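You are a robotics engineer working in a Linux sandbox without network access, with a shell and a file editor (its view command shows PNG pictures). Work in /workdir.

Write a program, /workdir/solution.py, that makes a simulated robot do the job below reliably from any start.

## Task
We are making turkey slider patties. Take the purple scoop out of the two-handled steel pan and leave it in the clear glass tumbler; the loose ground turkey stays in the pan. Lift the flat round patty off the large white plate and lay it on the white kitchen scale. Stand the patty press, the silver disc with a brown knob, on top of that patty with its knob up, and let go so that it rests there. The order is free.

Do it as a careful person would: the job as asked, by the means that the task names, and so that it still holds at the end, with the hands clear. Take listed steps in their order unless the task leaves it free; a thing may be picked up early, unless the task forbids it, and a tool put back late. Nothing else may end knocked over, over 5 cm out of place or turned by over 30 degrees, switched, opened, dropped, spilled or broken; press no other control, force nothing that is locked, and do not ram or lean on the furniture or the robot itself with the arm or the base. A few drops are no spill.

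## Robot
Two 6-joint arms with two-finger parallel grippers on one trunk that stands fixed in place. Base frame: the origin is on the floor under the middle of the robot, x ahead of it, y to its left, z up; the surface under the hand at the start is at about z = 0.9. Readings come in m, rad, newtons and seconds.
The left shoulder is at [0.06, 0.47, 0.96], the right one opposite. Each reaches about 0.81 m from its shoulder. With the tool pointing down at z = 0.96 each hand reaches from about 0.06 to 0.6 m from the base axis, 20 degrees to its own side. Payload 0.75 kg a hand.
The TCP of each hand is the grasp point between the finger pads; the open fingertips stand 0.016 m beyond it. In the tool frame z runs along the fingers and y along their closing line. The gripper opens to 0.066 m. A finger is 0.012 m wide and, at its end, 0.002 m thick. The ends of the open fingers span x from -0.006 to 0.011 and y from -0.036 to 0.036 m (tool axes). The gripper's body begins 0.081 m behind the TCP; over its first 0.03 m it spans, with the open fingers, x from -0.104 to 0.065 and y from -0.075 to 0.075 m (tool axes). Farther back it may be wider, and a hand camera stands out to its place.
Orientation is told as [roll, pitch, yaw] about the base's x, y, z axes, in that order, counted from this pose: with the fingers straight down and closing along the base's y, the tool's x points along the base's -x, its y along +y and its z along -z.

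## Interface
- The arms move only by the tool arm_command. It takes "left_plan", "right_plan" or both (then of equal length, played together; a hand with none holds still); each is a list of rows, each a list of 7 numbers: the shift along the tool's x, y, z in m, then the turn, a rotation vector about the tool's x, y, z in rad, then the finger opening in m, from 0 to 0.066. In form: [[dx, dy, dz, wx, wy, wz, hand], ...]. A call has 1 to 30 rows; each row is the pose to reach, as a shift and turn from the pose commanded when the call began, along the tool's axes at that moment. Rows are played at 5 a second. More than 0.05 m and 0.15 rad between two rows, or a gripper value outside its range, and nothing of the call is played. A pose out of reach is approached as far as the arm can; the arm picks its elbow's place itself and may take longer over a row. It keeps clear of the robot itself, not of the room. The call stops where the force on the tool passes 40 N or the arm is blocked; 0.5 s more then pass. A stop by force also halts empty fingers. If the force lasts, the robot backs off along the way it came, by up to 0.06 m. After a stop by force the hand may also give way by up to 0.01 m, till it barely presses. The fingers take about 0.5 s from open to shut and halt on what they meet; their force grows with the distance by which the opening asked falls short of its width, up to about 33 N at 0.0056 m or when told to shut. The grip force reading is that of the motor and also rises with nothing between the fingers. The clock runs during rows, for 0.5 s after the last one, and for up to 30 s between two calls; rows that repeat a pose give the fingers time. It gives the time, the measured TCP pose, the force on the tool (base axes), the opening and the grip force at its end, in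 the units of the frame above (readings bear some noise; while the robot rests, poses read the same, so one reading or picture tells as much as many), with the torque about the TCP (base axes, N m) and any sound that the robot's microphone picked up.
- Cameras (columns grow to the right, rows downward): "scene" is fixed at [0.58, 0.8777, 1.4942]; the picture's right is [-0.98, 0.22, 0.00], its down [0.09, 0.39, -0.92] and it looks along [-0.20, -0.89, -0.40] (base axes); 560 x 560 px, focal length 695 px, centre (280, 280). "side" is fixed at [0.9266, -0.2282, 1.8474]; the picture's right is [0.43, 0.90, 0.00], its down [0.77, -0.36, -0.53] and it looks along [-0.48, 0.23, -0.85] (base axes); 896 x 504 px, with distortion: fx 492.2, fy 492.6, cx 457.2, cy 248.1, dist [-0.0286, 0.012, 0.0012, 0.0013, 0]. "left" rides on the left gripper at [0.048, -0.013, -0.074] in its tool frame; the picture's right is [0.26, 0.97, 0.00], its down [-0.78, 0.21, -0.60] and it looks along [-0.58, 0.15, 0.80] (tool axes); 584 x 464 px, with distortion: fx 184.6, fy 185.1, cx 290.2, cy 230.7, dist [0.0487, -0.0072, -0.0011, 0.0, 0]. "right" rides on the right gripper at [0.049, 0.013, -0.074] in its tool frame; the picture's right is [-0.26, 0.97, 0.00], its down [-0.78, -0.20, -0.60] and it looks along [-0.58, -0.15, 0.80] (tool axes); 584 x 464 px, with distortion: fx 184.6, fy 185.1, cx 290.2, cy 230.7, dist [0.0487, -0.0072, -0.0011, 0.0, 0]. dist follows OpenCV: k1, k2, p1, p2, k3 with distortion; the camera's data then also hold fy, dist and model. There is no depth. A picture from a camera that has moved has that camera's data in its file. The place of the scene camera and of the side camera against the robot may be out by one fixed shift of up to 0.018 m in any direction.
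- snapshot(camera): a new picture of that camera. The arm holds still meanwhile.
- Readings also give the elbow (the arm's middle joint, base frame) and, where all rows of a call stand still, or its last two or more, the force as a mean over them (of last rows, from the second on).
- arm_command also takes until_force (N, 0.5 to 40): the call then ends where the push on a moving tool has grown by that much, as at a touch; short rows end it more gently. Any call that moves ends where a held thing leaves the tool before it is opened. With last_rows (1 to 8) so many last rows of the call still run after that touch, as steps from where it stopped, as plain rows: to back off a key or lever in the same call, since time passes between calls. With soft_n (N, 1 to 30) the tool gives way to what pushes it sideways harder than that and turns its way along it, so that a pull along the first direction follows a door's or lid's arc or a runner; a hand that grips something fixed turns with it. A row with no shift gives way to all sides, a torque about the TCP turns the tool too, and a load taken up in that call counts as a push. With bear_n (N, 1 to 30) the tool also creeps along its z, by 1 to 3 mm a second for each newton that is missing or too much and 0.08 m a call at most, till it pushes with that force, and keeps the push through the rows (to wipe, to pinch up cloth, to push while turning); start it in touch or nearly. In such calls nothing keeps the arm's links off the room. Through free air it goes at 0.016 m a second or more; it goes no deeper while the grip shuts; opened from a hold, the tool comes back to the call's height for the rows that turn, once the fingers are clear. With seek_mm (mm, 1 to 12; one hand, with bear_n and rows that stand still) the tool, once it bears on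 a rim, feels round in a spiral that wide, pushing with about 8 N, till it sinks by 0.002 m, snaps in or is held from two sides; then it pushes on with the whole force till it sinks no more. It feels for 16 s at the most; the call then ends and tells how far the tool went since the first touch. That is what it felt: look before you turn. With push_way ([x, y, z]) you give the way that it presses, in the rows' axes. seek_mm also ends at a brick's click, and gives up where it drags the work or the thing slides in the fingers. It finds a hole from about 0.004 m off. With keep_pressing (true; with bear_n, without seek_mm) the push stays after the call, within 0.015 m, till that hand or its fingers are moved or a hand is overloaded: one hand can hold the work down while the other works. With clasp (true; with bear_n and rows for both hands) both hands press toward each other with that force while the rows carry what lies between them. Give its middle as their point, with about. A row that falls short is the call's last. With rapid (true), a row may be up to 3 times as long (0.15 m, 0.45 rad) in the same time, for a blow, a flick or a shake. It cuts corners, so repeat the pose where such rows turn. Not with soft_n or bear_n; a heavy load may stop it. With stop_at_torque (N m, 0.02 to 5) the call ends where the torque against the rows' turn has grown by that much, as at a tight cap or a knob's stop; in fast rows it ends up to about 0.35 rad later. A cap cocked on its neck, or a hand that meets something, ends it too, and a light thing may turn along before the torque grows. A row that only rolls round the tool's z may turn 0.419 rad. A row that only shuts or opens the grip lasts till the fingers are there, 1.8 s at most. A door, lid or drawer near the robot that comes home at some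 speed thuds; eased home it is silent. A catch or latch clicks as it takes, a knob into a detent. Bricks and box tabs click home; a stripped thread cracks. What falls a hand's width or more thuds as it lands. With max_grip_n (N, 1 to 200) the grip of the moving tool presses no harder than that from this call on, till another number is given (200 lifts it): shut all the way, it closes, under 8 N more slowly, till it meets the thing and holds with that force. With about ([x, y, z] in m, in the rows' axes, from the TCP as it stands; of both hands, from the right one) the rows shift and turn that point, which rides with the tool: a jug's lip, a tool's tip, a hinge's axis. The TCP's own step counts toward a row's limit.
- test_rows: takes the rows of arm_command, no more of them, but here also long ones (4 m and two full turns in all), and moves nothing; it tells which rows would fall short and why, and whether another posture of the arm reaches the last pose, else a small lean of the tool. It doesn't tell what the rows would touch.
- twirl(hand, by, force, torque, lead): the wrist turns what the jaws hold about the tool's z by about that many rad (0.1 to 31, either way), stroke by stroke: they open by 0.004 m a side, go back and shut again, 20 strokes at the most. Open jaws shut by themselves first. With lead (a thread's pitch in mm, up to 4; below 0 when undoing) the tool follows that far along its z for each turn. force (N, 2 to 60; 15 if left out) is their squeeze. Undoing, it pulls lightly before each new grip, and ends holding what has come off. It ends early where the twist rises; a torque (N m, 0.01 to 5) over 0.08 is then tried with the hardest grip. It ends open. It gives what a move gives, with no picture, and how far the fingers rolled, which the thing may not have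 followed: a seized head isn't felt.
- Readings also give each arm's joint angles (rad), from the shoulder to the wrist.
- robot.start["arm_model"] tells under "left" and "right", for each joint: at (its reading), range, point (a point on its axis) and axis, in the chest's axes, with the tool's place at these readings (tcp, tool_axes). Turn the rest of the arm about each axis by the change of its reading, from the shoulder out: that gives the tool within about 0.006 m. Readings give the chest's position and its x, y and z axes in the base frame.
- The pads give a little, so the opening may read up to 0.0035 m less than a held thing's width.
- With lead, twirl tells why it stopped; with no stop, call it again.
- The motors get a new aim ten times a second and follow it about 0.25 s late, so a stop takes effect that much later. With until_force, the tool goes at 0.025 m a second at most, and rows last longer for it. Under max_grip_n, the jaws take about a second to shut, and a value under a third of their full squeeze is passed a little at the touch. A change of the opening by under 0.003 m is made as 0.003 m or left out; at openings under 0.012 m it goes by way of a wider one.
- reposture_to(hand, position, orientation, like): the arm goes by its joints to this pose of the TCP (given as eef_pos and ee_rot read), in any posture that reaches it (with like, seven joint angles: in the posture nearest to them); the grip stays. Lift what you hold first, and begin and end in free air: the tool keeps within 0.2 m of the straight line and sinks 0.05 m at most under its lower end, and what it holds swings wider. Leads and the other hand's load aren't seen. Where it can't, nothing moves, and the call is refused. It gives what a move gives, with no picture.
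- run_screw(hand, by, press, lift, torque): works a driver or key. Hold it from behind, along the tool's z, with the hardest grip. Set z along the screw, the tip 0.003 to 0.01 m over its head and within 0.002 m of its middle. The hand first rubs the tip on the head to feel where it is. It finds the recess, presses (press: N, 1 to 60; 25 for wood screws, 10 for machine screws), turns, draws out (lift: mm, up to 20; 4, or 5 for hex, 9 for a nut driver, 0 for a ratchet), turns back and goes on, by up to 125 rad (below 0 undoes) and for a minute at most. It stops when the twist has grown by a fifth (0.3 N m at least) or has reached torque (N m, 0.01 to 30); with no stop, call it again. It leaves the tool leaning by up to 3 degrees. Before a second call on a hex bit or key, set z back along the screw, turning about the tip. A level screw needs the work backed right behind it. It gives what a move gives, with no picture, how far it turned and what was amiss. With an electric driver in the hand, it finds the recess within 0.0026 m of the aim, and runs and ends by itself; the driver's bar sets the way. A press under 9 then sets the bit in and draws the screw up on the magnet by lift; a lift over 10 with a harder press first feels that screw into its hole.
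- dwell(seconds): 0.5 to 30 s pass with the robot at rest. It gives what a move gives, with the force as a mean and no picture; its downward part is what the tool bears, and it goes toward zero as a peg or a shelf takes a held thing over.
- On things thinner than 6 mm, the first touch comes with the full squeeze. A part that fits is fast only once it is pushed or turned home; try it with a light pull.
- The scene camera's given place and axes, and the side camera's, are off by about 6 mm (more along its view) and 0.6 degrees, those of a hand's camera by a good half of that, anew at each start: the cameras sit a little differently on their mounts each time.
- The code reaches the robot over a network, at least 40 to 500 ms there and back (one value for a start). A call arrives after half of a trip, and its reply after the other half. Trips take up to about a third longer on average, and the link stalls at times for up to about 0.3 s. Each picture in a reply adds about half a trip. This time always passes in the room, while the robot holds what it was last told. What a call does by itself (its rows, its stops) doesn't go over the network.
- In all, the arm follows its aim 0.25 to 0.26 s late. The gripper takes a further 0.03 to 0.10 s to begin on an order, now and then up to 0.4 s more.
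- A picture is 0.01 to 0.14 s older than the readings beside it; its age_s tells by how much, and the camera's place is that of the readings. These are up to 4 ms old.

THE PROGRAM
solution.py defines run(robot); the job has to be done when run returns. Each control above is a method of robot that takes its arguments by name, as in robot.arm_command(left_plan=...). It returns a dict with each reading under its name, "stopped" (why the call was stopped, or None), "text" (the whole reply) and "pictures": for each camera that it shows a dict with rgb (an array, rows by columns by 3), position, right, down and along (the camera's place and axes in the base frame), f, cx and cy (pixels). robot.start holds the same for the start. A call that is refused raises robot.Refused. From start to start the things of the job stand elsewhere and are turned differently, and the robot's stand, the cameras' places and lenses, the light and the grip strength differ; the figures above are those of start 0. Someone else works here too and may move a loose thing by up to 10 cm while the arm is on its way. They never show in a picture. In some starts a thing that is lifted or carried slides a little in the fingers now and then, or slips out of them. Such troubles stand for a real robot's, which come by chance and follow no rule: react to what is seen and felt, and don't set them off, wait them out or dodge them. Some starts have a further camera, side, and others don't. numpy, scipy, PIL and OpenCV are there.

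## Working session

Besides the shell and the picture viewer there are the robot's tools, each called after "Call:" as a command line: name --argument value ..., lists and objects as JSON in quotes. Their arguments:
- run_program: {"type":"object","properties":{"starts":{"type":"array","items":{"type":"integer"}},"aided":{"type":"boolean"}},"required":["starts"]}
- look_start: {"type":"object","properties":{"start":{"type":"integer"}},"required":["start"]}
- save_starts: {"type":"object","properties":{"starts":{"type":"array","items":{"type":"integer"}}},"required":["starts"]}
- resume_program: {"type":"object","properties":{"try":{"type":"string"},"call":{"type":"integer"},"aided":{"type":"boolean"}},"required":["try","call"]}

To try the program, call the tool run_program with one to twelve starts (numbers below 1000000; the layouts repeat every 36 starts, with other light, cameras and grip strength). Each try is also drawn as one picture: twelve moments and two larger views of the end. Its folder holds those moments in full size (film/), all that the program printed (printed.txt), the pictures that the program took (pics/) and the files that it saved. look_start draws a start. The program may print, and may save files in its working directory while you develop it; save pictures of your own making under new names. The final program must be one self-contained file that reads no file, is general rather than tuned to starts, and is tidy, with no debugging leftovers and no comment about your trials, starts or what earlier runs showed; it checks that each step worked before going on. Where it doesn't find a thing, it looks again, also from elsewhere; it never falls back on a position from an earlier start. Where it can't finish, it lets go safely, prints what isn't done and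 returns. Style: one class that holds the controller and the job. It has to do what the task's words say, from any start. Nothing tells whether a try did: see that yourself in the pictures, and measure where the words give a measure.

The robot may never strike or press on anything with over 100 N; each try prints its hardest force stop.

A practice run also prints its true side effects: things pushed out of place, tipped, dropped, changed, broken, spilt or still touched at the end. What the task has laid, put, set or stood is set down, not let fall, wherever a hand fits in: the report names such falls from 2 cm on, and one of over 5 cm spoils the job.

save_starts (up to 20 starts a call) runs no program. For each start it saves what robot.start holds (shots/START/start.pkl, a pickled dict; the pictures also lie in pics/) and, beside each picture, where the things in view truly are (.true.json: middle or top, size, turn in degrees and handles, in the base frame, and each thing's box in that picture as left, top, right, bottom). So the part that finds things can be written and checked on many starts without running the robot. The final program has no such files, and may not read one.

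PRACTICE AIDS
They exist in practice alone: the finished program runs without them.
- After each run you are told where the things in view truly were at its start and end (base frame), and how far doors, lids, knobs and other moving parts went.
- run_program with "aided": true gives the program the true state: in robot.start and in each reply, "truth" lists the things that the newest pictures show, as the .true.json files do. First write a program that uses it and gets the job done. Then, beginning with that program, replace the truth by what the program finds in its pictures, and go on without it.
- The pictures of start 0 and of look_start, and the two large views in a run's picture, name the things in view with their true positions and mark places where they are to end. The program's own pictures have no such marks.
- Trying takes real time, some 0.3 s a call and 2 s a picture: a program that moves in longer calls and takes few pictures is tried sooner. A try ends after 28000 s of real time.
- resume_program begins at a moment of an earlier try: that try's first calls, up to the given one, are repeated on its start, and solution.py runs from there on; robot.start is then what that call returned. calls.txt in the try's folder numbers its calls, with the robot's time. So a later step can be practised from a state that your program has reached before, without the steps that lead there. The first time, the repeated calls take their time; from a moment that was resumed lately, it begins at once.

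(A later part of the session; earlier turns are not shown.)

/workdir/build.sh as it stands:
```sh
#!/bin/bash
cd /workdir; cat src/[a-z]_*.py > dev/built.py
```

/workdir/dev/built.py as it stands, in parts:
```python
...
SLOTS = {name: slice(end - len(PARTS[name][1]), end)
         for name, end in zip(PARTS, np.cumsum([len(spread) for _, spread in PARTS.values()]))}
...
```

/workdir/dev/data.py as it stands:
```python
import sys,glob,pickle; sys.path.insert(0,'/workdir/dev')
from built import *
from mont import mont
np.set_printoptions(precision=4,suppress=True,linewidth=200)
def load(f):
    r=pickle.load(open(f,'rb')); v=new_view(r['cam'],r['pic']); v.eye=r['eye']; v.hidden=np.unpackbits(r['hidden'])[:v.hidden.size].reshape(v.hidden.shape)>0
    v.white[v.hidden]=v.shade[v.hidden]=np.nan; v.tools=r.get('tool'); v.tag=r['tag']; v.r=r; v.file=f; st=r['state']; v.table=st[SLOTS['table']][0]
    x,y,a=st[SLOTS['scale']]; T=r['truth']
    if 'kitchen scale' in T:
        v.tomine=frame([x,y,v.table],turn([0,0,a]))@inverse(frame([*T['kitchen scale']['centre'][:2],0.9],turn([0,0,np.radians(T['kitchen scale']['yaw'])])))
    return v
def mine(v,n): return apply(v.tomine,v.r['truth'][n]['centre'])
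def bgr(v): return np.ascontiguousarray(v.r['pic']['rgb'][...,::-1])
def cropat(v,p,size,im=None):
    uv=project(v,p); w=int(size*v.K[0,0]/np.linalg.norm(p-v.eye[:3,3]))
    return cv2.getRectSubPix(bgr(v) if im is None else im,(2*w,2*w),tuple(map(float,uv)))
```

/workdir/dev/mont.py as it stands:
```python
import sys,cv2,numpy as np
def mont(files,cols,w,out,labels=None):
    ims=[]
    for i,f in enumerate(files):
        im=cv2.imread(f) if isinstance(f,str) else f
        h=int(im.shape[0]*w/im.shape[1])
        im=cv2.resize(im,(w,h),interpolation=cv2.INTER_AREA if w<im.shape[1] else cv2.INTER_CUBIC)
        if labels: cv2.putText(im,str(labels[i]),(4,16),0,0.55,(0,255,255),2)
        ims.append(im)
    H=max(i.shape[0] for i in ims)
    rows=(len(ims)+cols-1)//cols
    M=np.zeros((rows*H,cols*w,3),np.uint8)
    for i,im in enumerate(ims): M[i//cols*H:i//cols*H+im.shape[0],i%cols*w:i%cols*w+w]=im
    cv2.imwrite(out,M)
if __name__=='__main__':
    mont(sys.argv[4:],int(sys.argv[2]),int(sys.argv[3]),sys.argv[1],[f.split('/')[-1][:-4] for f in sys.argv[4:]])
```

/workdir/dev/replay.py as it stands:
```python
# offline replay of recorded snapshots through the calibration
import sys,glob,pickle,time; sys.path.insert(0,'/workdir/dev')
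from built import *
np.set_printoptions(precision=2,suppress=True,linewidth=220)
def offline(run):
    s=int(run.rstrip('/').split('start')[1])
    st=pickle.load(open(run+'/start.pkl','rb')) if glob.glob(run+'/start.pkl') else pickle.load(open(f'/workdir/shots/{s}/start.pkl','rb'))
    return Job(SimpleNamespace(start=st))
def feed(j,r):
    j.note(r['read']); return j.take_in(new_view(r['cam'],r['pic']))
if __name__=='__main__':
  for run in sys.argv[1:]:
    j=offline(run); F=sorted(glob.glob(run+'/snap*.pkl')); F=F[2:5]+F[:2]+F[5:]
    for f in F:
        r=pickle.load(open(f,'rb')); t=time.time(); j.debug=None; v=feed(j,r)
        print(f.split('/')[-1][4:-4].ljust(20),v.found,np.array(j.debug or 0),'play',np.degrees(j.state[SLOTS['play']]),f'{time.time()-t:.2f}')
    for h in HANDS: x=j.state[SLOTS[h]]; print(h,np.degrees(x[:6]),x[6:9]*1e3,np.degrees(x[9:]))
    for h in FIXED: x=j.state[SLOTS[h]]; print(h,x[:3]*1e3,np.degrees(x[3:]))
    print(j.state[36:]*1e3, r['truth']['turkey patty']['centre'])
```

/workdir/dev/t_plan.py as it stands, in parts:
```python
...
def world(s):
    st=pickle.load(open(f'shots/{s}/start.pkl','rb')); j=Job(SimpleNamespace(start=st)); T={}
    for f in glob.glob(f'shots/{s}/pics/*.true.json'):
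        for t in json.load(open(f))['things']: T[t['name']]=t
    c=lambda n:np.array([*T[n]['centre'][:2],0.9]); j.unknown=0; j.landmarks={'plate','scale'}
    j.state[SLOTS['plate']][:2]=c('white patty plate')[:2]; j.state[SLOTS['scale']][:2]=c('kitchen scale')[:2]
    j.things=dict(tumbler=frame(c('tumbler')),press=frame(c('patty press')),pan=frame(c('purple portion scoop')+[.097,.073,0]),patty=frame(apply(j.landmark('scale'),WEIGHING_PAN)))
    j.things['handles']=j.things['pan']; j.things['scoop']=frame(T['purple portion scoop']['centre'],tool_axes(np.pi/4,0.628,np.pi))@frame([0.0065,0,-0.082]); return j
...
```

```bash
cd /workdir; cat src/e_planning.py src/f_finding.py
```

```text
    # Planning. Arms and what they carry are spheres, the things on the table upright cylinders.

    def body(self, hand, q=None, gap=None, skip=()):
        q = self.posture(hand) if q is None else q
        balls = arm_balls(hand, q, self.gap(hand) if gap is None else gap)
        if hand in self.held and self.held[hand].name not in skip:
            return np.r_[balls, moved(forward(hand, q) @ self.held[hand].pose, LOADS[self.held[hand].name])]
        return balls

    def room(self, hand, postures, gap=None, skip=()):
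        """Least clearance of an arm and its load in some postures."""
        balls = np.concatenate([self.body(hand, q, gap, skip) for q in postures])
        trunk = [[0, 0, height, 0.04] for height in np.arange(0.9, 1.6, 0.05)]
        gaps = [(balls[:, 2] - balls[:, 3]).min() - self.table - self.unknown, apart(balls, np.array(trunk))]
        if "arm" not in skip:
            gaps.append(apart(balls, self.body(OTHER[hand], skip=skip)))
        for name, pose in {**self.things, **{name: self.landmark(name) for name in self.landmarks}}.items():
            if name in skip:
                continue
            if name == "scoop":
                gaps.append(apart(balls, moved(pose, SCOOP)))
            for radius, top in CYLINDERS.get(name, ()):
                out, over = np.linalg.norm(balls[:, :2] - pose[:2, 3], axis=1) - radius, balls[:, 2] - pose[2, 3] - top
                away = np.where(np.minimum(out, over) > 0, np.hypot(out, over), np.maximum(out, over))
                gaps.append((away - balls[:, 3]).min())
        return min(gaps)

    def ease(self, hand, postures):
        """How comfortable runs of postures are: 1 at best, less near the joints' limits, minus infinity beyond them."""
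        read = postures - self.offsets(hand)
        spare = np.minimum(read - JOINT_LOW, JOINT_HIGH - read).min((-1, -2))
        smooth = (np.abs(np.diff(read, axis=-2)) < 1.2).all((-1, -2))
        return np.where(smooth & (spare > 0.03), np.minimum(spare / 0.25, 1) - 0.1 * np.abs(read[..., 3]).max(-1), -np.inf)

    def choose(self, hand, paths, merit=0.0, gap=None, skip=(), least=0.003):
        """The best of many short paths of the tool by comfort, merit and clearance: its score and its index."""
        postures = backward(hand, np.asarray(paths))
        scores = self.ease(hand, postures) + merit
        best = (-np.inf, None)
        for index in np.argsort(-scores)[:300]:
            if scores[index] + 1 <= best[0]:
                break
            room = self.room(hand, postures[index], gap, skip)
            if room > least and scores[index] + min(room / 0.02, 1) > best[0]:
                best = (scores[index] + min(room / 0.02, 1), index)
        return best

    def route(self, hand, goal, margin, level=False, skip=()):
        """Postures to a goal that keep clear of everything, or None; on a level route the tool goes in straight lines."""
        start = self.posture(hand)
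        first, last = forward(hand, start), forward(hand, goal)
        margin = min(margin, self.room(hand, [start, goal], skip=skip) - 0.002)
        if level:
            middle, side = between(first, last, 0.5), unit(np.cross(UP, last[:3, 3] - first[:3, 3]))
            detours = [[shifted(first, rise * UP)] for rise in (0.01, 0.02, 0.03)]
            detours += [[shifted(middle, out * side * np.sign(side[0]) + 0.015 * UP)] for out in (0.03, -0.03, 0.06, 0.1)]
            detours += [[shifted(first, rise * UP), shifted(last, rise * UP)] for rise in (0.03, 0.06, 0.09, 0.12)]
            detours = [backward(hand, np.array(poses)) for poses in detours]
        else:
            detours = [[q - [0, rise, 0, 0, 0, 0] for q in (start, goal)] for rise in (0.1, 0.2, 0.35, 0.5)]
            offsets = np.random.default_rng(0).normal([0, -0.3, 0, 0, 0, 0], [0.3, 0.3, 0.4, 0.5, 0.4, 0.8], (60, 6))
            detours += [[(start + goal) / 2 + offset] for offset in offsets * np.linspace(0.3, 1.3, 60)[:, None]]
        for stops in [[]] + detours:
            if not all(self.within_range(hand, q) for q in stops):
                continue
            legs = [self.line(hand, forward(hand, a), forward(hand, b)) if level else self.swing(hand, a, b)
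                    for a, b in zip([start, *stops], [*stops, goal])]
            if None not in legs and self.room(hand, sum(legs, []), skip=skip) > margin:
                return sum(legs, [])
        return None

    def rise(self, hand, margin=0.03, skip=()):
        """Raise the arm at the shoulder until it and its load are clear."""
        postures = [self.posture(hand)]
        while len(postures) < 16 and self.room(hand, postures[-1:], skip=skip + ("arm",)) < margin:
            postures.append(postures[-1] - [0, 0.02, 0, 0, 0, 0])
        if len(postures) > 1:
            self.follow(hand, postures[1:])

    def travel(self, hand, pose, margin=0.03, level=False, skip=()):
        goal = self.solve(hand, pose)
        postures = None if goal is None else self.route(hand, goal, margin, level, skip)
        if postures is None:
            raise RuntimeError(f"the {hand} arm has no clear way")
        self.follow(hand, postures)

    def park(self, hand):
        self.travel(hand, frame([0.27, -0.55 * SIGN[hand], 1.2], tool_axes(-0.3 * SIGN[hand], 0.2)))

    def look_at(self, hand, target, away, swing=0.0, tilt=0.3, spin=0.0):
        """A picture of a point from about the given side, or from the nearest free place; None if there is none."""
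        changes = sorted(product((0, 0.15, -0.15, 0.3, 0.45, 0.6, 0.8), (0, 0.3, -0.3, 0.6, -0.6), (0, 0.04, 0.08, 0.14, 0.22)),
                         key=lambda change: np.abs(change) @ (1, 1, 5))
        for lean, aside, farther in changes:
            axes = tool_axes(bearing(hand, target) + swing + aside, tilt + lean, spin)
            q = self.solve(hand, frame(target - axes @ ((away + farther) * unit([-0.1, 0, 1]) + self.mount[hand][:3, 3]), axes))
            postures = q is not None and self.room(hand, [q]) > 0.04 and self.route(hand, q, 0.03)
            if postures:
                self.follow(hand, postures)
                return self.look(hand)
        return None

    # Finding things.

    def nearer(self, point):
        return min((hand for hand in HANDS if hand not in self.held), key=lambda hand: np.linalg.norm(point - SHOULDER[hand]))

    def inspect(self, hand, target, away, sides=SIDES):
        views = [self.look_at(hand, target, away, *side) for side in sides]
        return [view for view in views if view is not None]

    def find_landmarks(self):
        for hand, ahead, aside, tilt in [("right", 0.27, 0.3, 0.3), ("right", 0.33, 0.5, 0.5), ("right", 0.36, 0.15, 0.5),
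                                         ("left", 0.33, 0.2, 0.4), ("left", 0.3, 0.45, 0.4)]:
            self.park(OTHER[hand])
            self.travel(hand, frame([ahead, -SIGN[hand] * aside, 1.24], tool_axes(0.1 * SIGN[hand], tilt)))
            self.look(hand)
            if len(self.landmarks) == len(OUTLINES):
                return
        raise RuntimeError("the plate and the scale are not to be seen")

    def survey(self, sides):
        """Pictures of the whole work place from each free hand and from the fixed cameras."""
        views = []
        for hand in [hand for hand in ("right", "left") if hand not in self.held]:
            if OTHER[hand] not in self.held:
                self.park(OTHER[hand])
            views += self.inspect(hand, self.landmark("scale")[:3, 3] + [0.03, -0.13 * SIGN[hand], 0], 0.34, sides)
            self.park(hand)
        views += [self.look(name) for name in self.fixed]
        self.forget("play", 0.0)
        for view in views:
            view.eye = self.camera(view, self.state)
        return views

    def ground(self, point):
        """Height of what lies under a point: the scale, the plate or the table."""
        if (np.abs(apply(inverse(self.landmark("scale")), point)[:2]) < SCALE_HALF).all():
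            return self.table + SCALE_TOP
        out = np.linalg.norm(point[:2] - self.landmark("plate")[:2, 3])
        return self.table + np.interp(out, (0.6 * PLATE_RADIUS, PLATE_RADIUS), (PLATE_WELL, PLATE_RIM), right=0.0)

    def spot_patty(self, view, near, half):
        """The patty's outline in one picture, searched window by window outward from a place."""
        for middle in sorted(level_grid(near, (half, half), 0.04, 0.0).reshape(-1, 3), key=lambda at: np.linalg.norm(at - near)):
            if "pan" in self.things and np.linalg.norm((middle - self.things["pan"][:3, 3])[:2]) < PAN_RADIUS + 0.03:
                continue
            outline = patty_outline(view, middle + (self.ground(middle) + PATTY_HALF_HEIGHT) * UP)
            if outline is not None:
                middle = centroid(outline) * [1, 1, 0]
                return patty_outline(view, middle + (self.ground(middle) + PATTY_HALF_HEIGHT) * UP)
        return None

    def spot(self, name, views, near, half):
        """Pose of a thing that these pictures show within reach of a place; None if they do not."""
        if not views:
            return None
        if name == "scoop":
            sights = scoop_sights(views)
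            pose, share = spot_scoop(sights, self.table) if sights and sights.count > 1 else (None, 0.0)
            return pose if share > 0.85 else None
        if name == "patty":
            overhead = sorted(views, key=lambda view: np.linalg.norm((view.eye[:3, 3] - near)[:2]))[:3]
            outlines = (self.spot_patty(view, near, min(half, 0.24)) for view in overhead)
            return next((frame(centroid(outline) - PATTY_HALF_HEIGHT * UP) for outline in outlines if outline is not None), None)
        bases = (0.0, 0.012, 0.024, 0.036) if name == "press" else (0.0,)
        score, pose = max((spot_rings(views, name, self.table + base, near, (min(half, 0.32), half)) for base in bases),
                          key=lambda found: found[0])
        if name == "press" and len(views) > 1:
            score, pose = max((spot_rings(views, name, pose[2, 3] + more, pose[:3, 3], (0.012, 0.012))
                               for more in np.arange(-0.008, 0.009, 0.002)), key=lambda found: found[0])
        return pose if score > SEEN[name] else None

    def find(self, name):
        """Look for a thing closely where it was last, else all over the table and then closely."""
        for sides in (None, SURVEY[:3], SURVEY[3:]):
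            views = self.survey(sides) if sides else []
            near = self.things.get(name, self.landmark("plate" if name == "patty" else "scale"))
            guess = self.spot(name, views, near[:3, 3], 0.6) if sides else self.things.get(name)
            if guess is None:
                continue
            target = guess[:3, 3] + (0.0 if name in ("scoop", "patty") else 0.04) * UP
            hand = self.nearer(target)
            if OTHER[hand] not in self.held:
                self.park(OTHER[hand])
            views = self.inspect(hand, target, 0.22, SIDES[2:] if name == "patty" else SIDES)
            if name == "scoop":
                views += [self.look(camera) for camera in self.fixed]
            pose = self.spot(name, views, guess[:3, 3], 0.12)
            if pose is not None:
                self.things[name] = pose
                return pose
        raise RuntimeError(f"the {name} is not to be seen")

    def begin(self):
        """Calibrate both arms and take stock of the table."""
        for hand in HANDS:
            self.reset_aim(hand)
        self.find_landmarks()
        views = self.survey(SURVEY)
        for name in ("pan", "scoop", "tumbler", "press", "patty"):
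            near = self.landmark("plate" if name == "patty" else "scale")[:3, 3] + [0.2 * (name == "pan"), 0, 0]
            pose = self.spot(name, views, near, 0.6)
            if pose is not None:
                self.things[name] = pose
            elif name != "pan":
                self.find(name)
        if "pan" not in self.things:
            scoop = self.things["scoop"]
            self.things["pan"] = frame((scoop[:3, 3] + 0.17 * unit(scoop[:3, 2] * [1, 1, 0])) * [1, 1, 0] + self.table * UP)
        self.things["handles"], self.unknown = self.things["pan"], 0.0
```

```bash
cd /workdir; cat src/g_job.py; cat dev/devjob.py; cat dev/t_plan.py; cat solution.py
```

```text
    # Taking and leaving.

    def take(self, hand, name, opening, force=200):
        self.held[hand] = SimpleNamespace(name=name, pose=inverse(self.pose(hand)) @ self.things.pop(name))
        self.grip(hand, opening, force)

    def drop_from_mind(self, hand):
        load = self.held.pop(hand)
        self.things[load.name] = self.pose(hand) @ load.pose

    def release(self, hand, opening=OPEN):
        self.drop_from_mind(hand)
        self.grip(hand, opening)

    def check_hold(self, hand, least, most):
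        if not least < self.gap(hand) < most:
            raise RuntimeError(f"the {self.held[hand].name} is not in the {hand} hand")

    def back_off(self, hand, way=0.06):
        pose = self.pose(hand)
        self.glide(hand, pose @ frame([0, 0, -way]), 0.01, free=False)

    # The patty.

    def on_scale(self, point, within):
        return np.linalg.norm((apply(inverse(self.landmark("scale")), point) - WEIGHING_PAN)[:2]) < within

    def patty_grasp(self, hand, outline, spins):
        """Fingertips just over the ground on both sides of the patty's narrowest width: the pose and that width."""
        middle, options = centroid(outline), []
        for spin, tilt in product(spins, (0.0, 0.12, 0.25)):
            axes = tool_axes(bearing(hand, middle) + spin, tilt)
            across = (outline - middle) @ axes[:, 1]
            at = (middle + axes[:, 1] * (across.max() + across.min()) / 2) * [1, 1, 0]
            tips = max(self.ground(at + side * axes[:, 1] * OPEN / 2) for side in (-1, 1)) + 0.002
            options.append((frame(at + tips * UP, axes) @ frame([-0.001, 0, -FINGERTIP]), np.ptp(across),
                            -50 * np.ptp(across) - 0.1 * abs(spin) - 8 * tilt))
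        paths = [[shifted(pose, 0.075 * UP), pose] for pose, _, _ in options]
        index = self.choose(hand, paths, [merit for _, _, merit in options], OPEN, ("patty", "plate", "scale", "arm"), -0.002)[1]
        if index is None:
            raise RuntimeError("the patty is out of reach")
        return options[index][:2]

    def softly(self, move, *arguments):
        """The gripper takes yielding meat for a lost load and stops; go on, since the pictures tell the truth."""
        for _ in range(3):
            try:
                return move(*arguments)
            except RuntimeError as trouble:
                if "left the tool" not in str(trouble):
                    raise
        raise RuntimeError("the patty keeps sliding")

    def check_patty_held(self, hand):
        view = self.look(hand)
        probes = level_grid((-0.018, 0), (0.004, 0.008), 0.002, 0.002)
        meat = sample(view.rgb[..., 0] - view.rgb[..., 2], project(view, apply(self.pose(hand), probes)))
        self.debug_meat = meat
        if np.nanmedian(meat) < 0.2:
            raise RuntimeError(f"the patty is not in the {hand} hand")

    def lay_patty(self):
        """True if the patty lies on the scale; else one try at laying it there."""
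        if self.on_scale(self.things["press"][:3, 3], 0.05):
            return True
        middle = self.find("patty")[:3, 3]
        if self.on_scale(middle, 0.035):
            return True
        hand = self.nearer(middle)
        grasp = self.patty_grasp(hand, middle + circle(0.033, PATTY_HALF_HEIGHT, 16)[0], [0.0])[0]
        spins = np.arange(-1.6, 1.61, 0.1)
        for _ in range(2):
            self.travel(hand, shifted(grasp, 0.075 * UP))
            outline = self.spot_patty(self.look(hand), middle, 0.0)
            if outline is None or np.linalg.norm((centroid(outline) - middle)[:2]) > 0.015:
                raise RuntimeError("the patty is no longer where it was")
            grasp, width = self.patty_grasp(hand, outline, spins)
            spins = [np.arctan2(-grasp[0, 1], grasp[1, 1]) - bearing(hand, middle)]
        self.things["patty"] = frame(centroid(outline))
        self.glide(hand, shifted(grasp, 0.026 * UP), 0.01)
        self.settle(hand, shifted(grasp, 0.026 * UP), 0.001)
        self.glide(hand, grasp, 0.004, free=False)
        self.held[hand] = SimpleNamespace(name="patty", pose=inverse(grasp) @ self.things.pop("patty"))
        self.softly(self.grip, hand, min(PATTY_SQUEEZE * width, 0.043), 12)
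        for height, step in ((0.012, 0.003), (0.04, 0.005)):
            self.softly(self.glide, hand, shifted(grasp, height * UP), step, False)
        self.check_patty_held(hand)
        self.softly(lambda: self.travel(hand, shifted(self.patty_place(hand), 0.028 * UP), 0.005, level=True))
        self.check_patty_held(hand)
        place = self.patty_place(hand)
        self.softly(self.glide, hand, shifted(place, 0.02 * UP), 0.01)
        self.softly(self.glide, hand, place, 0.004, False)
        self.release(hand)
        self.back_off(hand, 0.05)
        return False

    def patty_place(self, hand):
        """The tool's pose that has the held patty just over the weighing pan, as level as the reach allows."""
        target, now, load = apply(self.landmark("scale"), WEIGHING_PAN), self.pose(hand), self.held[hand].pose
        heading, poses, merits = np.arctan2(-now[0, 1], now[1, 1]), [], []
        for spin, tilt, short in product(np.arange(-1.6, 1.61, 0.2), np.arange(0, 0.91, 0.075), (0.0, 0.012)):
            axes = tool_axes(bearing(hand, target) + spin, tilt)
            lowest = 0.003 + FINGERTIP * np.cos(tilt) + 0.02 * np.sin(tilt)
            at = target - (axes @ load[:3, 3]) * [1, 1, 0] - short * flat(bearing(hand, target)) + lowest * UP
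            poses.append(frame(at, axes))
            merits.append(-5 * tilt - 30 * short - 0.3 * abs(bearing(hand, target) + spin - heading))
        index = self.choose(hand, [[shifted(pose, 0.03 * UP), pose] for pose in poses], merits, OPEN, ("patty", "scale"))[1]
        if index is None:
            raise RuntimeError("the scale is out of reach")
        return poses[index]

    # The press.

    def knob_grasp(self, hand, base, tilt, skip):
        """The best pose of a hand at the knob of a press that stands at a point: its score and the pose."""
        poses = [frame(base + KNOB_MIDDLE * UP, tool_axes(bearing(hand, base) + swing, tilt)) @ frame(-PAD)
                 for swing in np.arange(-1.6, 1.61, 0.2)]
        paths = [[pose @ frame([0, 0, -0.06]), pose, shifted(pose, 0.035 * UP)] for pose in poses]
        score, index = self.choose(hand, paths, -0.1 * np.abs(np.arange(-1.6, 1.61, 0.2)), OPEN, skip)
        return score, None if index is None else poses[index]

    def press_on_patty(self):
        press, patty = self.things["press"][:3, 3], self.things["patty"][:3, 3]
        return np.linalg.norm((press - patty)[:2]) < 0.02 and self.on_scale(press, 0.05) and press[2] > self.table + SCALE_TOP + 0.006

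    def stand_press(self):
        """True if the press stands on the patty; else one try at standing it there."""
        base = self.find("press")[:3, 3]
        if self.press_on_patty():
            return True
        if not self.on_scale(base, 0.09):
            self.find("patty")
        if not self.on_scale(self.things["patty"][:3, 3], 0.035):
            raise RuntimeError("the patty is not on the scale")
        on_scale = apply(inverse(self.landmark("scale")), self.things["patty"][:3, 3] + 0.018 * UP)
        seat, skip = apply(self.landmark("scale"), on_scale), ("press", "arm")
        score, hand, tilt = max((min(self.knob_grasp(hand, point, tilt, skip)[0] for point in (base, seat)) - tilt, hand, tilt)
                                for hand, tilt in product(HANDS, np.arange(0, 1.21, 0.1)))
        if not np.isfinite(score):
            raise RuntimeError("the press is out of reach")
        self.park(OTHER[hand])
        grasp = self.knob_grasp(hand, base, tilt, skip)[1]
        self.travel(hand, grasp @ frame([0, 0, -0.06]))
        score, seen = spot_rings([self.look(hand)], "press", base[2], base, (0.02, 0.02))
        if score < SEEN["press"]:
            raise RuntimeError("the press is no longer where it was")
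        self.things["press"], grasp = seen, shifted(grasp, seen[:3, 3] - base)
        self.glide(hand, grasp, 0.008)
        self.settle(hand, grasp, 0.002)
        self.take(hand, "press", 0.0)
        self.check_hold(hand, 0.028, 0.045)
        self.glide(hand, shifted(grasp, 0.03 * UP), 0.005, free=False)
        self.travel(hand, shifted(self.knob_grasp(hand, seat, tilt, skip)[1], 0.025 * UP), 0.008, level=True)
        self.look(hand)
        self.check_hold(hand, 0.028, 0.045)
        seat = apply(self.landmark("scale"), on_scale)
        place = self.knob_grasp(hand, seat, tilt, skip)[1]
        self.settle(hand, shifted(place, 0.02 * UP), 0.002)
        self.glide(hand, place, 0.003, free=False)
        self.release(hand)
        self.back_off(hand)
        return False

    # The scoop.

    def scoop_entry(self, hand, in_hand):
        """The best way for a hand to put the scoop that it holds like this into the tumbler: score and index."""
        tools = self.things["tumbler"] @ ENTRIES @ inverse(in_hand)
        paths = np.concatenate([tools, tools[:, 1:] @ frame([0, 0, -0.05])], 1)
        return self.choose(hand, paths, np.minimum(ENTRY_PLAY / 0.006, 1.2), SCOOP_OPENING, ("scoop", "arm"), 0.004)

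    def scoop_pick(self):
        """The best hand and grasp for the scoop where it lies; best are those that also reach the tumbler."""
        scoop, options = self.things["scoop"], []
        for hand, inset in product(HANDS, (0.0, 0.008)):
            grasps = scoop_grasps((0.016, 0.035, 0.055), inset)
            paths = np.stack([scoop @ grasps @ frame([0, 0, -0.06]), scoop @ grasps], 1)
            for grasp, path in zip(grasps, paths):
                score = self.choose(hand, [path], -100 * inset, SCOOP_OPENING, ("scoop", "handles", "arm"), 0.002)[0]
                if np.isfinite(score):
                    handed = -2 - 40 * apply(grasp, PAD)[2] - 2 * (1 - grasp[2, 2])
                    options.append((score + max(self.scoop_entry(hand, inverse(grasp))[0], handed), hand, grasp))
        if not options:
            raise RuntimeError("the scoop is out of reach")
        return max(options, key=lambda option: option[0])[1:]

    def sight_scoop(self, hand):
        """Measure with the other hand's camera how a hand holds the scoop; gives the pictures."""
        load = self.held[hand]
        target = apply(self.pose(hand) @ load.pose, [0, 0, 0.11])
        views = self.inspect(OTHER[hand], target, 0.22, ((0.6, 0.8, 0), (-0.6, 0.8, 0), (0, 0.5, 0)))
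        self.check_hold(hand, 0.003, 0.032)
        sights = scoop_sights(views + [self.look(camera) for camera in self.fixed], hand)
        guesses = [load.pose @ twist([0, 0, 0, 0, 0, roll]) for roll in (0, np.pi)]
        pose, share = fit_scoop(sights, guesses, 0.02, 0.4) if sights else (None, 0.0)
        if share < 0.85:
            raise RuntimeError(f"the scoop is not to be seen in the {hand} hand")
        load.pose = pose
        return views

    def pick_scoop(self):
        hand, grasp = self.scoop_pick()
        self.park(OTHER[hand])
        self.grip(hand, SCOOP_OPENING)
        self.travel(hand, self.things["scoop"] @ grasp @ frame([0, 0, -0.06]), skip=("handles",))
        self.approach_scoop(hand, grasp)
        scoop = self.things["scoop"]
        self.take(hand, "scoop", 0.0)
        self.check_hold(hand, 0.003, 0.032)
        self.glide(hand, shifted(self.pose(hand), 0.015 * UP + 0.04 * scoop[2, 2] * scoop[:3, 2]), 0.006, free=False)
        self.rise(hand, 0.02)
        self.check_hold(hand, 0.003, 0.032)
        return hand

    def approach_scoop(self, hand, grasp):
        sights = scoop_sights([self.look(hand)])
        pose, share = fit_scoop(sights, [self.things["scoop"]], 0.006, 0.03) if sights else (None, 0.0)
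        if share < 0.85:
            raise RuntimeError("the scoop is no longer where it was")
        self.things["scoop"] = pose
        self.glide(hand, pose @ grasp, 0.008)
        self.settle(hand, pose @ grasp, 0.002)

    def meeting(self, giver):
        """Where the hands meet: the scoop's pose there, and the taker's grasp that goes on into the tumbler."""
        taker, tumbler = OTHER[giver], self.things["tumbler"][:3, 3]
        in_hand = self.held[giver].pose
        taken = apply(inverse(in_hand), PAD)[2]
        grasps = scoop_grasps([depth for depth in (0.016, 0.05, 0.06) if abs(depth - taken) > 0.03], 0.0)
        entries = np.array([self.scoop_entry(taker, inverse(grasp))[0] for grasp in grasps])
        scoops = np.array([frame([x, y, self.table + z], tool_axes(heading, tilt, roll)) for x, y, z, heading, tilt, roll in product(
            tumbler[0] + np.array([-0.12, -0.06, 0.0]), (-0.08, 0.0, 0.08), (0.2, 0.26), np.arange(12) * np.pi / 6,
            (0.3, 0.7, 1.1), np.arange(8) * np.pi / 4)])
        giving = backward(giver, (scoops @ inverse(in_hand))[:, None] @ np.array([np.eye(4), frame([0, 0, -0.06])]))
        eases = self.ease(giver, giving)
        scoops, giving, eases = (values[np.isfinite(eases)] for values in (scoops, giving, eases))
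        best = (-np.inf, None, None)
        for grasp, entry in zip(grasps, entries):
            between_hands = apart(moved(grasp, hand_balls(SCOOP_OPENING)), moved(inverse(in_hand), hand_balls(SCOOP_OPENING)))
            if between_hands < 0.008 or not np.isfinite(entry):
                continue
            taking = backward(taker, (scoops @ grasp)[:, None] @ np.array([frame([0, 0, -0.06]), np.eye(4)]))
            scores = entry + eases + self.ease(taker, taking) + min(between_hands / 0.02, 1) - 3 * scoops[:, 2, 3]
            for index in np.argsort(-scores)[:40]:
                if scores[index] <= best[0]:
                    break
                if min(self.room(giver, giving[index], skip=("arm",)), self.room(taker, taking[index], skip=("arm",))) > 0.03 and \
                        apart(*(arm_balls(*arm, OPEN)[10:] for arm in ((giver, giving[index, 0]), (taker, taking[index, 1])))) > 0.025:
                    best = (scores[index], scoops[index], grasp)
        if best[1] is None:
            raise RuntimeError("the hands cannot pass the scoop on")
        return best[1:]

    def hand_over(self, giver):
        taker = OTHER[giver]
        self.travel(giver, self.meeting(giver)[0] @ inverse(self.held[giver].pose))
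        self.sight_scoop(giver)
        self.park(taker)
        scoop, grasp = self.meeting(giver)
        self.travel(giver, scoop @ inverse(self.held[giver].pose))
        self.grip(taker, SCOOP_OPENING)
        self.travel(taker, self.pose(giver) @ self.held[giver].pose @ grasp @ frame([0, 0, -0.06]))
        self.check_hold(giver, 0.003, 0.032)
        self.things["scoop"] = self.pose(giver) @ self.held[giver].pose
        try:
            self.approach_scoop(taker, grasp)
            self.take(taker, "scoop", 0.0)
            self.check_hold(taker, 0.003, 0.032)
        finally:
            self.things.pop("scoop", None)
        del self.held[giver]
        self.grip(giver, SCOOP_OPENING)
        self.back_off(giver)
        return taker

    def scoop_in_tumbler(self):
        bowl = apply(self.things["scoop"], BOWL[:, :3].mean(0)) - self.things["tumbler"][:3, 3]
        return np.linalg.norm(bowl[:2]) < 0.028 and bowl[2] < 0.065

    def move_scoop(self):
        """True if the scoop stands in the tumbler; else one try at putting it there."""
        self.find("tumbler")
        if not self.held:
            self.find("scoop")
            if self.scoop_in_tumbler():
                return True
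        hand = next(iter(self.held), None) or self.pick_scoop()
        if self.scoop_entry(hand, self.held[hand].pose)[1] is None:
            hand = self.hand_over(hand)
        load = self.held[hand]
        for _ in range(2):
            index = self.scoop_entry(hand, load.pose)[1]
            if index is None:
                raise RuntimeError("the tumbler is out of reach")
            self.park(OTHER[hand])
            self.travel(hand, self.things["tumbler"] @ ENTRIES[index, 0] @ inverse(load.pose))
            tumbler = self.spot("tumbler", self.sight_scoop(hand), self.things["tumbler"][:3, 3], 0.12)
            if tumbler is None:
                raise RuntimeError("the tumbler is no longer where it was")
            self.things["tumbler"] = tumbler
            high, low = tumbler @ ENTRIES[index] @ inverse(load.pose)
            if distance(self.pose(hand), high)[0] < 0.03 and self.line(hand, high, low):
                break
        else:
            raise RuntimeError("the scoop does not get over the tumbler")
        self.settle(hand, high, 0.002)
        entry = tumbler @ ENTRIES[index] @ frame(BOWL[:, :3].mean(0))
        self.follow(hand, [backward(hand, between(*entry, part) @ frame(-BOWL[:, :3].mean(0)) @ inverse(load.pose))
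                           for part in np.linspace(0, 1, 20)[1:]], free=False)
        self.release(hand, SCOOP_OPENING)
        self.back_off(hand, 0.05)
        self.rise(hand)
        return False
import sys,pickle,time; sys.path.insert(0,'/workdir/dev')
from built import *
import built
np.set_printoptions(precision=4,suppress=True,linewidth=220)
class Counted:
    def __init__(s,r): s.r=r; s.calls=0; s.start=r.start; s.Refused=r.Refused
    def __getattr__(s,n):
        f=getattr(s.r,n)
        def g(**k): s.calls+=1; return f(**k)
        return g
class Dev(Job):
    def __init__(s,robot,resume=None,quiet=True):
        if quiet: sys.stdout=open('log.txt','w',buffering=1)
        pickle.dump(robot.start,open('start.pkl','wb')); s.truth={}; s.n=0; s.tag=''
        robot=Counted(robot)
        if resume:
            s.__dict__.update(pickle.load(open('/workdir/runs/'+resume,'rb'))); s.robot=robot
        else: super().__init__(robot)
    def mark(s,name,**more):
        s.more=more; print('MARK',name,s.robot.calls)
        pickle.dump({k:v for k,v in s.__dict__.items() if k!='robot'},open(f'mark_{name}.pkl','wb'))
    def note(s,r):
        super().note(r); s.tr(r)
    def tr(s,r):
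        for t in r.get('truth',[]): s.truth[t['name']]=t
    def look(s,name,tag=None):
        r=s.robot.snapshot(camera=name); s.tr(r); d=r['pictures'][name]
        v=s.take_in(new_view(name,d)); tag=tag or s.tag
        pickle.dump(dict(cam=name,pic=d,tag=tag,read={k:x for k,x in s.reply.items() if k not in('pictures','text','truth')},truth=dict(s.truth),eye=v.eye,hidden=np.packbits(v.hidden),state=s.state.copy(),things=dict(s.things),held=dict(s.held),q=dict(s.joints),tool={h:s.pose(h) for h in HANDS}),open(f'snap{s.n:03d}_{name}_{tag}.pkl','wb'))
        print(f'  look {s.n} {name} {tag} {v.found} play {np.round(np.degrees(s.state[SLOTS["play"]]),2)}'); s.n+=1
        return v
    def show(s,h,tag,goal=None):
        p=s.pose(h); e='' if goal is None else f'err {np.round((p[:3,3]-goal[:3,3])*1e3,1)} {np.round(np.degrees(turn_vector(p[:3,:3]@goal[:3,:3].T)),1)}'
        print(f"{tag:9s} t={s.reply['time_s']} {p[:3,3]} {e} lag {np.round((s.joints[h]-s.aim[h])*1e3).astype(int)} gap {s.gap(h)} gf {s.reply[h+'_grip_force']} F {s.reply[h+'_force']} q {np.round(s.joints[h],2)}")
    def jump(s,h,goal):
        q=s.solve(h,goal); assert q is not None,(goal,backward(h,goal)); s.follow(h,s.swing(h,s.posture(h),q))
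    def viewpose(s,h,target,away,dh,tilt,spin):
        axes=tool_axes(bearing(h,target)+dh,tilt,spin)
        return frame(target-away*axes@unit([-0.1,0,1])-axes@s.mount[h][:3,3],axes)
    def survey(s,h,target,away=0.33):
        for dh,tilt,spin in [(0,0.3,0),(0.9,0.55,0.6),(-0.9,0.55,-0.6),(0,0.1,1.5),(0,0.75,0),(0,0.3,-1.5),(0,0.5,2.7)]:
            for more in (0,0.15,0.3,0.45):
                g=s.viewpose(h,target,away,dh,tilt+more,spin)
                if s.solve(h,g) is not None and g[2,3]>1.08:
                    s.jump(h,g); s.show(h,'cal',g); s.look(h,'cal'); break
from data import *
from replay import offline
import json,time
def world(s):
    st=pickle.load(open(f'shots/{s}/start.pkl','rb')); j=Job(SimpleNamespace(start=st)); T={}
    for f in glob.glob(f'shots/{s}/pics/*.true.json'):
        for t in json.load(open(f))['things']: T[t['name']]=t
    c=lambda n:np.array([*T[n]['centre'][:2],0.9]); j.unknown=0; j.landmarks={'plate','scale'}
    j.state[SLOTS['plate']][:2]=c('white patty plate')[:2]; j.state[SLOTS['scale']][:2]=c('kitchen scale')[:2]
    j.things=dict(tumbler=frame(c('tumbler')),press=frame(c('patty press')),pan=frame(c('purple portion scoop')+[.097,.073,0]),patty=frame(apply(j.landmark('scale'),WEIGHING_PAN)))
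    j.things['handles']=j.things['pan']; j.things['scoop']=frame(T['purple portion scoop']['centre'],tool_axes(np.pi/4,0.628,np.pi))@frame([0.0065,0,-0.082]); return j
def desc(g): return f"s{apply(g,PAD)[2]:.3f} lean{np.arccos(g[2,2]):.2f} y{np.round(g[:2,1]).astype(int)} x.z{g[2,0]:.1f}"
def edesc(j,h,g,i):
    e=ENTRIES[i]; q=backward(h,j.things['tumbler']@e[1]@g); return f"lean {np.arccos(-e[1,2,2]):.2f}/{np.arccos(-e[0,2,2]):.2f} play {ENTRY_PLAY[i]*1e3:.1f} q{np.round(q,1)}"
if __name__=='__main__':
  for s in map(int,sys.argv[1:]):
    j=world(s); t=time.time(); base=j.things['press'][:3,3]; seat=j.things['patty'][:3,3]+[0,0,0.018]
    pr=max((min(j.knob_grasp(h,p,tilt,('press','arm'))[0] for p in(base,seat))-tilt,h,tilt) for h,tilt in product(HANDS,np.arange(0,1.21,0.1))); t1=time.time()-t
    j.things['press']=frame(seat); h,g=j.scoop_pick(); sc,i=j.scoop_entry(h,inverse(g)); R=np.linalg.norm((j.things['tumbler'][:3,3]-SHOULDER['right'])[:2])
    print(s,f'press {pr[0]:.1f} {pr[1][0]} {pr[2]:.1f} ({t1:.1f}s) | R{R:.2f} {h[0]} {desc(g)} {sc:.1f}',edesc(j,h,g,i) if i is not None else '',f'({time.time()-t-t1:.1f}s)')
    if i is None:
        t=time.time(); j.held[h]=SimpleNamespace(name='scoop',pose=inverse(g)); del j.things['scoop']; S,g2=j.meeting(h); sc,i=j.scoop_entry(OTHER[h],inverse(g2))
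        print('      meet',np.round(S[:3,3],2),np.round(S[:3,2],1),np.round(backward(h,S@g),1),np.round(backward(OTHER[h],S@g2),1),desc(g2),f'{sc:.1f}',edesc(j,OTHER[h],g2,i),f'({time.time()-t:.1f}s)')
import sys; sys.path.insert(0,'/workdir/dev')
from devjob import *
def run(robot):
    j=Dev(robot); h='right'
    for a in HANDS: j.reset_aim(a)
    j.park('left')
    j.jump(h,frame([0.27,-0.3,1.24],tool_axes(0.1,0.3))); j.look(h,'first')
    j.survey(h,(j.landmark('plate')[:3,3]+j.landmark('scale')[:3,3])/2); j.park(h)
    for c in j.fixed: j.look(c,'s')
    j.survey('left',j.landmark('scale')[:3,3]+[0.02,0.1,0],0.36); j.park('left')
    def mine(n): return apply(j.landmark('scale')@inverse(frame([*j.truth['kitchen scale']['centre'][:2],0.9])),j.truth[n]['centre'])
    j.things['press']=frame(mine('patty press')*[1,1,0]+j.table*UP); j.things['tumbler']=frame(mine('tumbler')*[1,1,0]+j.table*UP)
    s=mine('purple portion scoop'); ax=tool_axes(np.pi/4,np.radians(36))@turn([0,0,np.pi]); S=frame(s-0.082*ax[:,2]+0.006*ax[:,0],ax)
    j.things['pan']=frame([s[0]+0.097,s[1]+0.073,j.table]); j.things['scoop']=S; j.mark('cal')
    ta=tool_axes(np.pi/4,1.0); g=frame(apply(S,[0,0,0.016])-ta@PAD,ta)
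    print('room',j.room(h,[j.solve(h,g)],0.055,('scoop',)))
    j.travel(h,g@frame([0,0,-0.06])); j.look(h,'pre'); j.grip(h,0.055); j.glide(h,g,0.008); j.settle(h,g); j.show(h,'at',g); j.look(h,'at'); j.mark('at')
    j.grip(h,0.0); j.show(h,'shut',g); j.look(h,'shut'); j.held[h]=SimpleNamespace(name='scoop',pose=inverse(j.pose(h))@j.things.pop('scoop'))
    j.glide(h,shifted(g,-0.1*ax[:,2]+0.03*UP),0.01); j.show(h,'out'); j.look(h,'out'); j.look('scene','out')
    j.travel(h,frame([0.42,-0.03,1.16],tool_axes(1.0,0.9))); j.show(h,'show'); j.look(h,'show'); j.mark('show')
    for c in j.fixed: j.look(c,'show')
    c=apply(j.pose(h)@j.held[h].pose,[0,0,0.09]); j.tag='carve'
    for sw,t in [(0,0.3),(0,0.9),(0,1.4),(0.7,0.9),(0.7,1.4),(-0.7,0.9),(-0.7,1.4),(1.3,1.2),(-1.2,1.2)]:
        v=j.look_at('left',c,0.19,sw,t); j.show('left','v'); print(j.truth['purple portion scoop'])
    j.park('left'); j.mark('end')
```

```bash
cd /workdir; python - <<'E'
import re
p='dev/t_plan.py'; s=open(p).read()
s=s.replace("""j.state[SLOTS['plate']][:2]=c('white patty plate')[:2]; j.state[SLOTS['scale']][:2]=c('kitchen scale')[:2]""","""j.state[SLOTS['plate']][:2]=c('white patty plate')[:2]; j.state[SLOTS['scale']][:2]=c('kitchen scale')[:2] if 'kitchen scale' in T else c('white patty plate')[:2]+[-.08,.25]""")
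s=s.replace("for s in map(int,sys.argv[1:]):\n    j=world(s);","for s in map(int,sys.argv[1:]):\n    try: j=world(s)\n    except KeyError as e: print(s,'missing',e); continue\n   ")
open(p,'w').write(s)
E
./build.sh; cat dev/data.py; cd /workdir; time python dev/t_plan.py $(seq 0 35) 2>&1 | cut -c1-260
```

```text
import sys,glob,pickle; sys.path.insert(0,'/workdir/dev')
from built import *
from mont import mont
np.set_printoptions(precision=4,suppress=True,linewidth=200)
def load(f):
    r=pickle.load(open(f,'rb')); v=new_view(r['cam'],r['pic']); v.eye=r['eye']; v.hidden=np.unpackbits(r['hidden'])[:v.hidden.size].reshape(v.hidden.shape)>0
    v.white[v.hidden]=v.shade[v.hidden]=np.nan; v.tools=r.get('tool'); v.tag=r['tag']; v.r=r; v.file=f; st=r['state']; v.table=st[SLOTS['table']][0]
    x,y,a=st[SLOTS['scale']]; T=r['truth']
    if 'kitchen scale' in T:
        v.tomine=frame([x,y,v.table],turn([0,0,a]))@inverse(frame([*T['kitchen scale']['centre'][:2],0.9],turn([0,0,np.radians(T['kitchen scale']['yaw'])])))
    return v
def mine(v,n): return apply(v.tomine,v.r['truth'][n]['centre'])
def bgr(v): return np.ascontiguousarray(v.r['pic']['rgb'][...,::-1])
def cropat(v,p,size,im=None):
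    uv=project(v,p); w=int(size*v.K[0,0]/np.linalg.norm(p-v.eye[:3,3]))
    return cv2.getRectSubPix(bgr(v) if im is None else im,(2*w,2*w),tuple(map(float,uv)))
0 press 1.5 r 0.5 (0.1s) | R0.71 r s0.016 lean0.62 y[-1  0] x.z-0.6 3.2 lean 0.48/0.83 play 7.1 q[0.9 0.7 0.8 0.3 1.  2. ] (0.6s)
1 press 1.5 l 0.5 (0.1s) | R0.77 r s0.016 lean0.88 y[ 0 -1] x.z0.8 3.0 lean 0.35/0.70 play 7.8 q[ 0.9  0.8  0.8  0.9  0.5 -1. ] (0.3s)
2 press 1.7 l 0.3 (0.1s) | R0.67 r s0.016 lean0.38 y[ 0 -1] x.z0.4 3.2 lean 0.48/0.48 play 7.3 q[ 1.2  0.4  1.3 -0.2  0.6  0.3] (0.3s)
3 press 1.6 r 0.4 (0.1s) | R0.70 r s0.016 lean0.75 y[-1  0] x.z-0.7 3.2 lean 0.35/0.70 play 8.0 q[0.9 0.7 0.8 0.3 0.9 2.3] (0.6s)
4 press 1.4 r 0.6 (0.1s) | R0.74 r s0.016 lean0.88 y[1 0] x.z0.8 3.1 lean 0.48/0.83 play 7.1 q[ 1.   0.7  0.8  0.3  0.7 -0.9] (0.6s)
5 press 1.7 l 0.3 (0.1s) | R0.82 r s0.016 lean1.00 y[ 0 -1] x.z0.8 2.5 lean 0.48/0.83 play 6.3 q[ 0.9  1.   0.7  1.5  0.4 -1.5] (0.3s)
6 press 1.7 l 0.3 (0.1s) | R0.87 l s0.032 lean1.12 y[1 0] x.z0.9 3.2 lean 0.35/0.35 play 7.5 q[ 0.4  0.1  1.7  0.2  0.6 -0.3] (0.3s)
7 missing 'white patty plate'
8 press 1.7 l 0.3 (0.1s) | R0.84 l s0.032 lean1.12 y[1 0] x.z0.9 3.2 lean 0.35/0.35 play 7.5 q[ 0.4 -0.   1.9  0.1  0.6 -0.2] (0.3s)
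9 press 1.4 r 0.6 (0.1s) | R0.67 r s0.016 lean0.75 y[-1  0] x.z-0.7 3.2 lean 0.48/0.48 play 8.1 q[1.  0.5 1.2 0.2 0.6 2.3] (0.6s)
10 press 1.7 r 0.3 (0.1s) | R0.72 r s0.016 lean0.75 y[-1  0] x.z-0.7 3.1 lean 0.48/0.83 play 7.1 q[1.  0.7 0.8 0.3 0.9 2. ] (0.6s)
11 press 1.2 l 0.7 (0.1s) | R0.66 r s0.016 lean0.25 y[-1  0] x.z-0.2 3.2 lean 0.35/0.70 play 7.6 q[0.8 0.6 0.8 0.2 1.2 2.4] (0.6s)
12 press 1.5 r 0.4 (0.1s) | R0.72 r s0.016 lean0.75 y[-1  0] x.z-0.7 3.1 lean 0.48/0.83 play 7.1 q[1.  0.7 0.8 0.1 0.8 2.4] (0.6s)
13 press 1.2 l 0.7 (0.1s) | R0.73 r s0.016 lean0.88 y[1 0] x.z0.8 3.2 lean 0.48/0.83 play 7.1 q[ 1.   0.7  0.8  0.2  0.7 -0.9] (0.6s)
14 press 1.7 l 0.3 (0.1s) | R0.85 l s0.032 lean1.12 y[1 0] x.z0.9 3.2 lean 0.35/0.35 play 7.5 q[ 0.4 -0.1  1.9  0.2  0.6 -0.2] (0.3s)
15 press 1.7 l 0.3 (0.1s) | R0.87 l s0.032 lean1.12 y[1 0] x.z0.9 3.2 lean 0.35/0.35 play 7.5 q[ 0.4 -0.   1.9  0.2  0.6 -0.3] (0.3s)
16 press 1.7 l 0.3 (0.1s) | R0.80 r s0.016 lean0.88 y[0 1] x.z-0.8 2.4 lean 0.48/0.83 play 6.3 q[ 1.2  0.9  0.8 -1.2  0.4 -1.9] (0.3s)
17 press 1.5 l 0.5 (0.1s) | R0.71 r s0.016 lean0.38 y[0 1] x.z-0.4 2.9 lean 0.48/0.83 play 6.3 q[ 1.2  0.7  0.8 -0.6  1.  -2.3] (0.3s)
18 press 1.6 r 0.4 (0.1s) | R0.77 r s0.016 lean0.88 y[0 1] x.z-0.8 3.0 lean 0.35/0.70 play 7.8 q[0.8 0.8 0.8 0.9 0.6 2.1] (0.6s)
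19 press 1.7 l 0.3 (0.1s) | R0.86 l s0.032 lean1.12 y[1 0] x.z0.9 3.2 lean 0.35/0.35 play 7.5 q[ 0.4  0.1  1.7  0.1  0.6 -0.2] (0.3s)
20 press 1.5 r 0.5 (0.1s) | R0.80 r s0.016 lean1.00 y[ 0 -1] x.z0.8 2.7 lean 0.48/0.83 play 6.3 q[ 1.1  0.9  0.7 -1.5  0.6  1.6] (0.6s)
21 press 1.7 l 0.3 (0.1s) | R0.75 r s0.016 lean0.88 y[0 1] x.z-0.8 3.0 lean 0.48/0.48 play 7.3 q[ 1.2  0.7  1.1 -1.5  0.6 -1.5] (0.3s)
22 press 2.0 r 0.0 (0.1s) | R0.58 r s0.016 lean0.38 y[-1  0] x.z-0.4 3.2 lean 0.35/0.35 play 8.8 q[ 0.7  0.3  1.3 -0.   1.1 -2.4] (0.7s)
23 press 1.5 r 0.5 (0.1s) | R0.70 r s0.016 lean0.75 y[0 1] x.z-0.7 3.1 lean 0.35/0.35 play 8.2 q[0.8 0.5 1.2 0.5 0.5 2.2] (0.5s)
24 press 1.4 r 0.6 (0.1s) | R0.65 r s0.016 lean0.75 y[0 1] x.z-0.7 3.2 lean 0.35/0.35 play 7.5 q[ 0.8  0.4  1.2 -0.2  0.7 -2.3] (0.5s)
25 press 1.7 l 0.3 (0.1s) | R0.74 r s0.016 lean0.38 y[ 0 -1] x.z0.4 2.7 lean 0.48/0.83 play 6.3 q[ 1.1  0.8  0.7 -0.3  0.9  0.4] (0.3s)
26 press 1.7 l 0.3 (0.1s) | R0.73 r s0.016 lean0.38 y[ 0 -1] x.z0.4 3.0 lean 0.48/0.83 play 6.3 q[ 0.9  0.7  0.8  0.4  0.9 -0.5] (0.3s)
27 press 0.7 r 1.0 (0.1s) | R0.61 r s0.016 lean0.75 y[0 1] x.z-0.7 3.2 lean 0.35/0.35 play 7.5 q[ 1.   0.3  1.4 -0.   0.6  2.7] (0.5s)
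28 press 1.8 l 0.2 (0.1s) | R0.88 l s0.016 lean1.00 y[1 0] x.z0.8 3.2 lean 0.35/0.35 play 8.7 q[ 0.3 -0.2  2.  -0.1  0.6  0.5] (0.3s)
29 press 1.7 l 0.3 (0.1s) | R0.83 l s0.032 lean1.12 y[1 0] x.z0.9 3.2 lean 0.35/0.35 play 7.5 q[ 0.5  0.1  1.7  0.1  0.6 -0.1] (0.3s)
30 press 1.8 l 0.2 (0.1s) | R0.88 l s0.016 lean1.00 y[1 0] x.z0.8 3.2 lean 0.35/0.35 play 7.5 q[ 0.4  0.1  1.6 -0.1  0.8  0.2] (0.3s)
31 press 1.5 r 0.4 (0.1s) | R0.74 r s0.016 lean0.75 y[-1  0] x.z-0.7 3.1 lean 0.35/0.70 play 7.1 q[ 1.1  0.8  0.7 -0.7  0.9 -1.9] (0.6s)
32 press 1.7 r 0.3 (0.1s) | R0.75 r s0.016 lean0.75 y[0 1] x.z-0.7 3.1 lean 0.48/0.48 play 7.3 q[ 1.1  0.7  1.  -1.2  0.6 -1.8] (0.5s)
33 press 1.7 l 0.3 (0.1s) | R0.78 r s0.016 lean1.00 y[ 0 -1] x.z0.8 2.8 lean 0.48/0.83 play 6.3 q[ 1.2  0.9  0.8 -1.5  0.7  1.6] (0.3s)
34 press 1.5 r 0.5 (0.1s) | R0.76 r s0.016 lean0.88 y[0 1] x.z-0.8 3.0 lean 0.48/0.48 play 7.3 q[ 1.1  0.7  1.  -1.5  0.6 -1.6] (0.5s)
35 press 1.2 l 0.7 (0.1s) | R0.64 r s0.016 lean0.25 y[-1  0] x.z-0.2 3.2 lean 0.35/0.70 play 7.6 q[0.9 0.5 1.  0.1 1.1 2.4] (0.6s)
real	0m19.294s
user	0m19.047s
sys	0m0.212s
```

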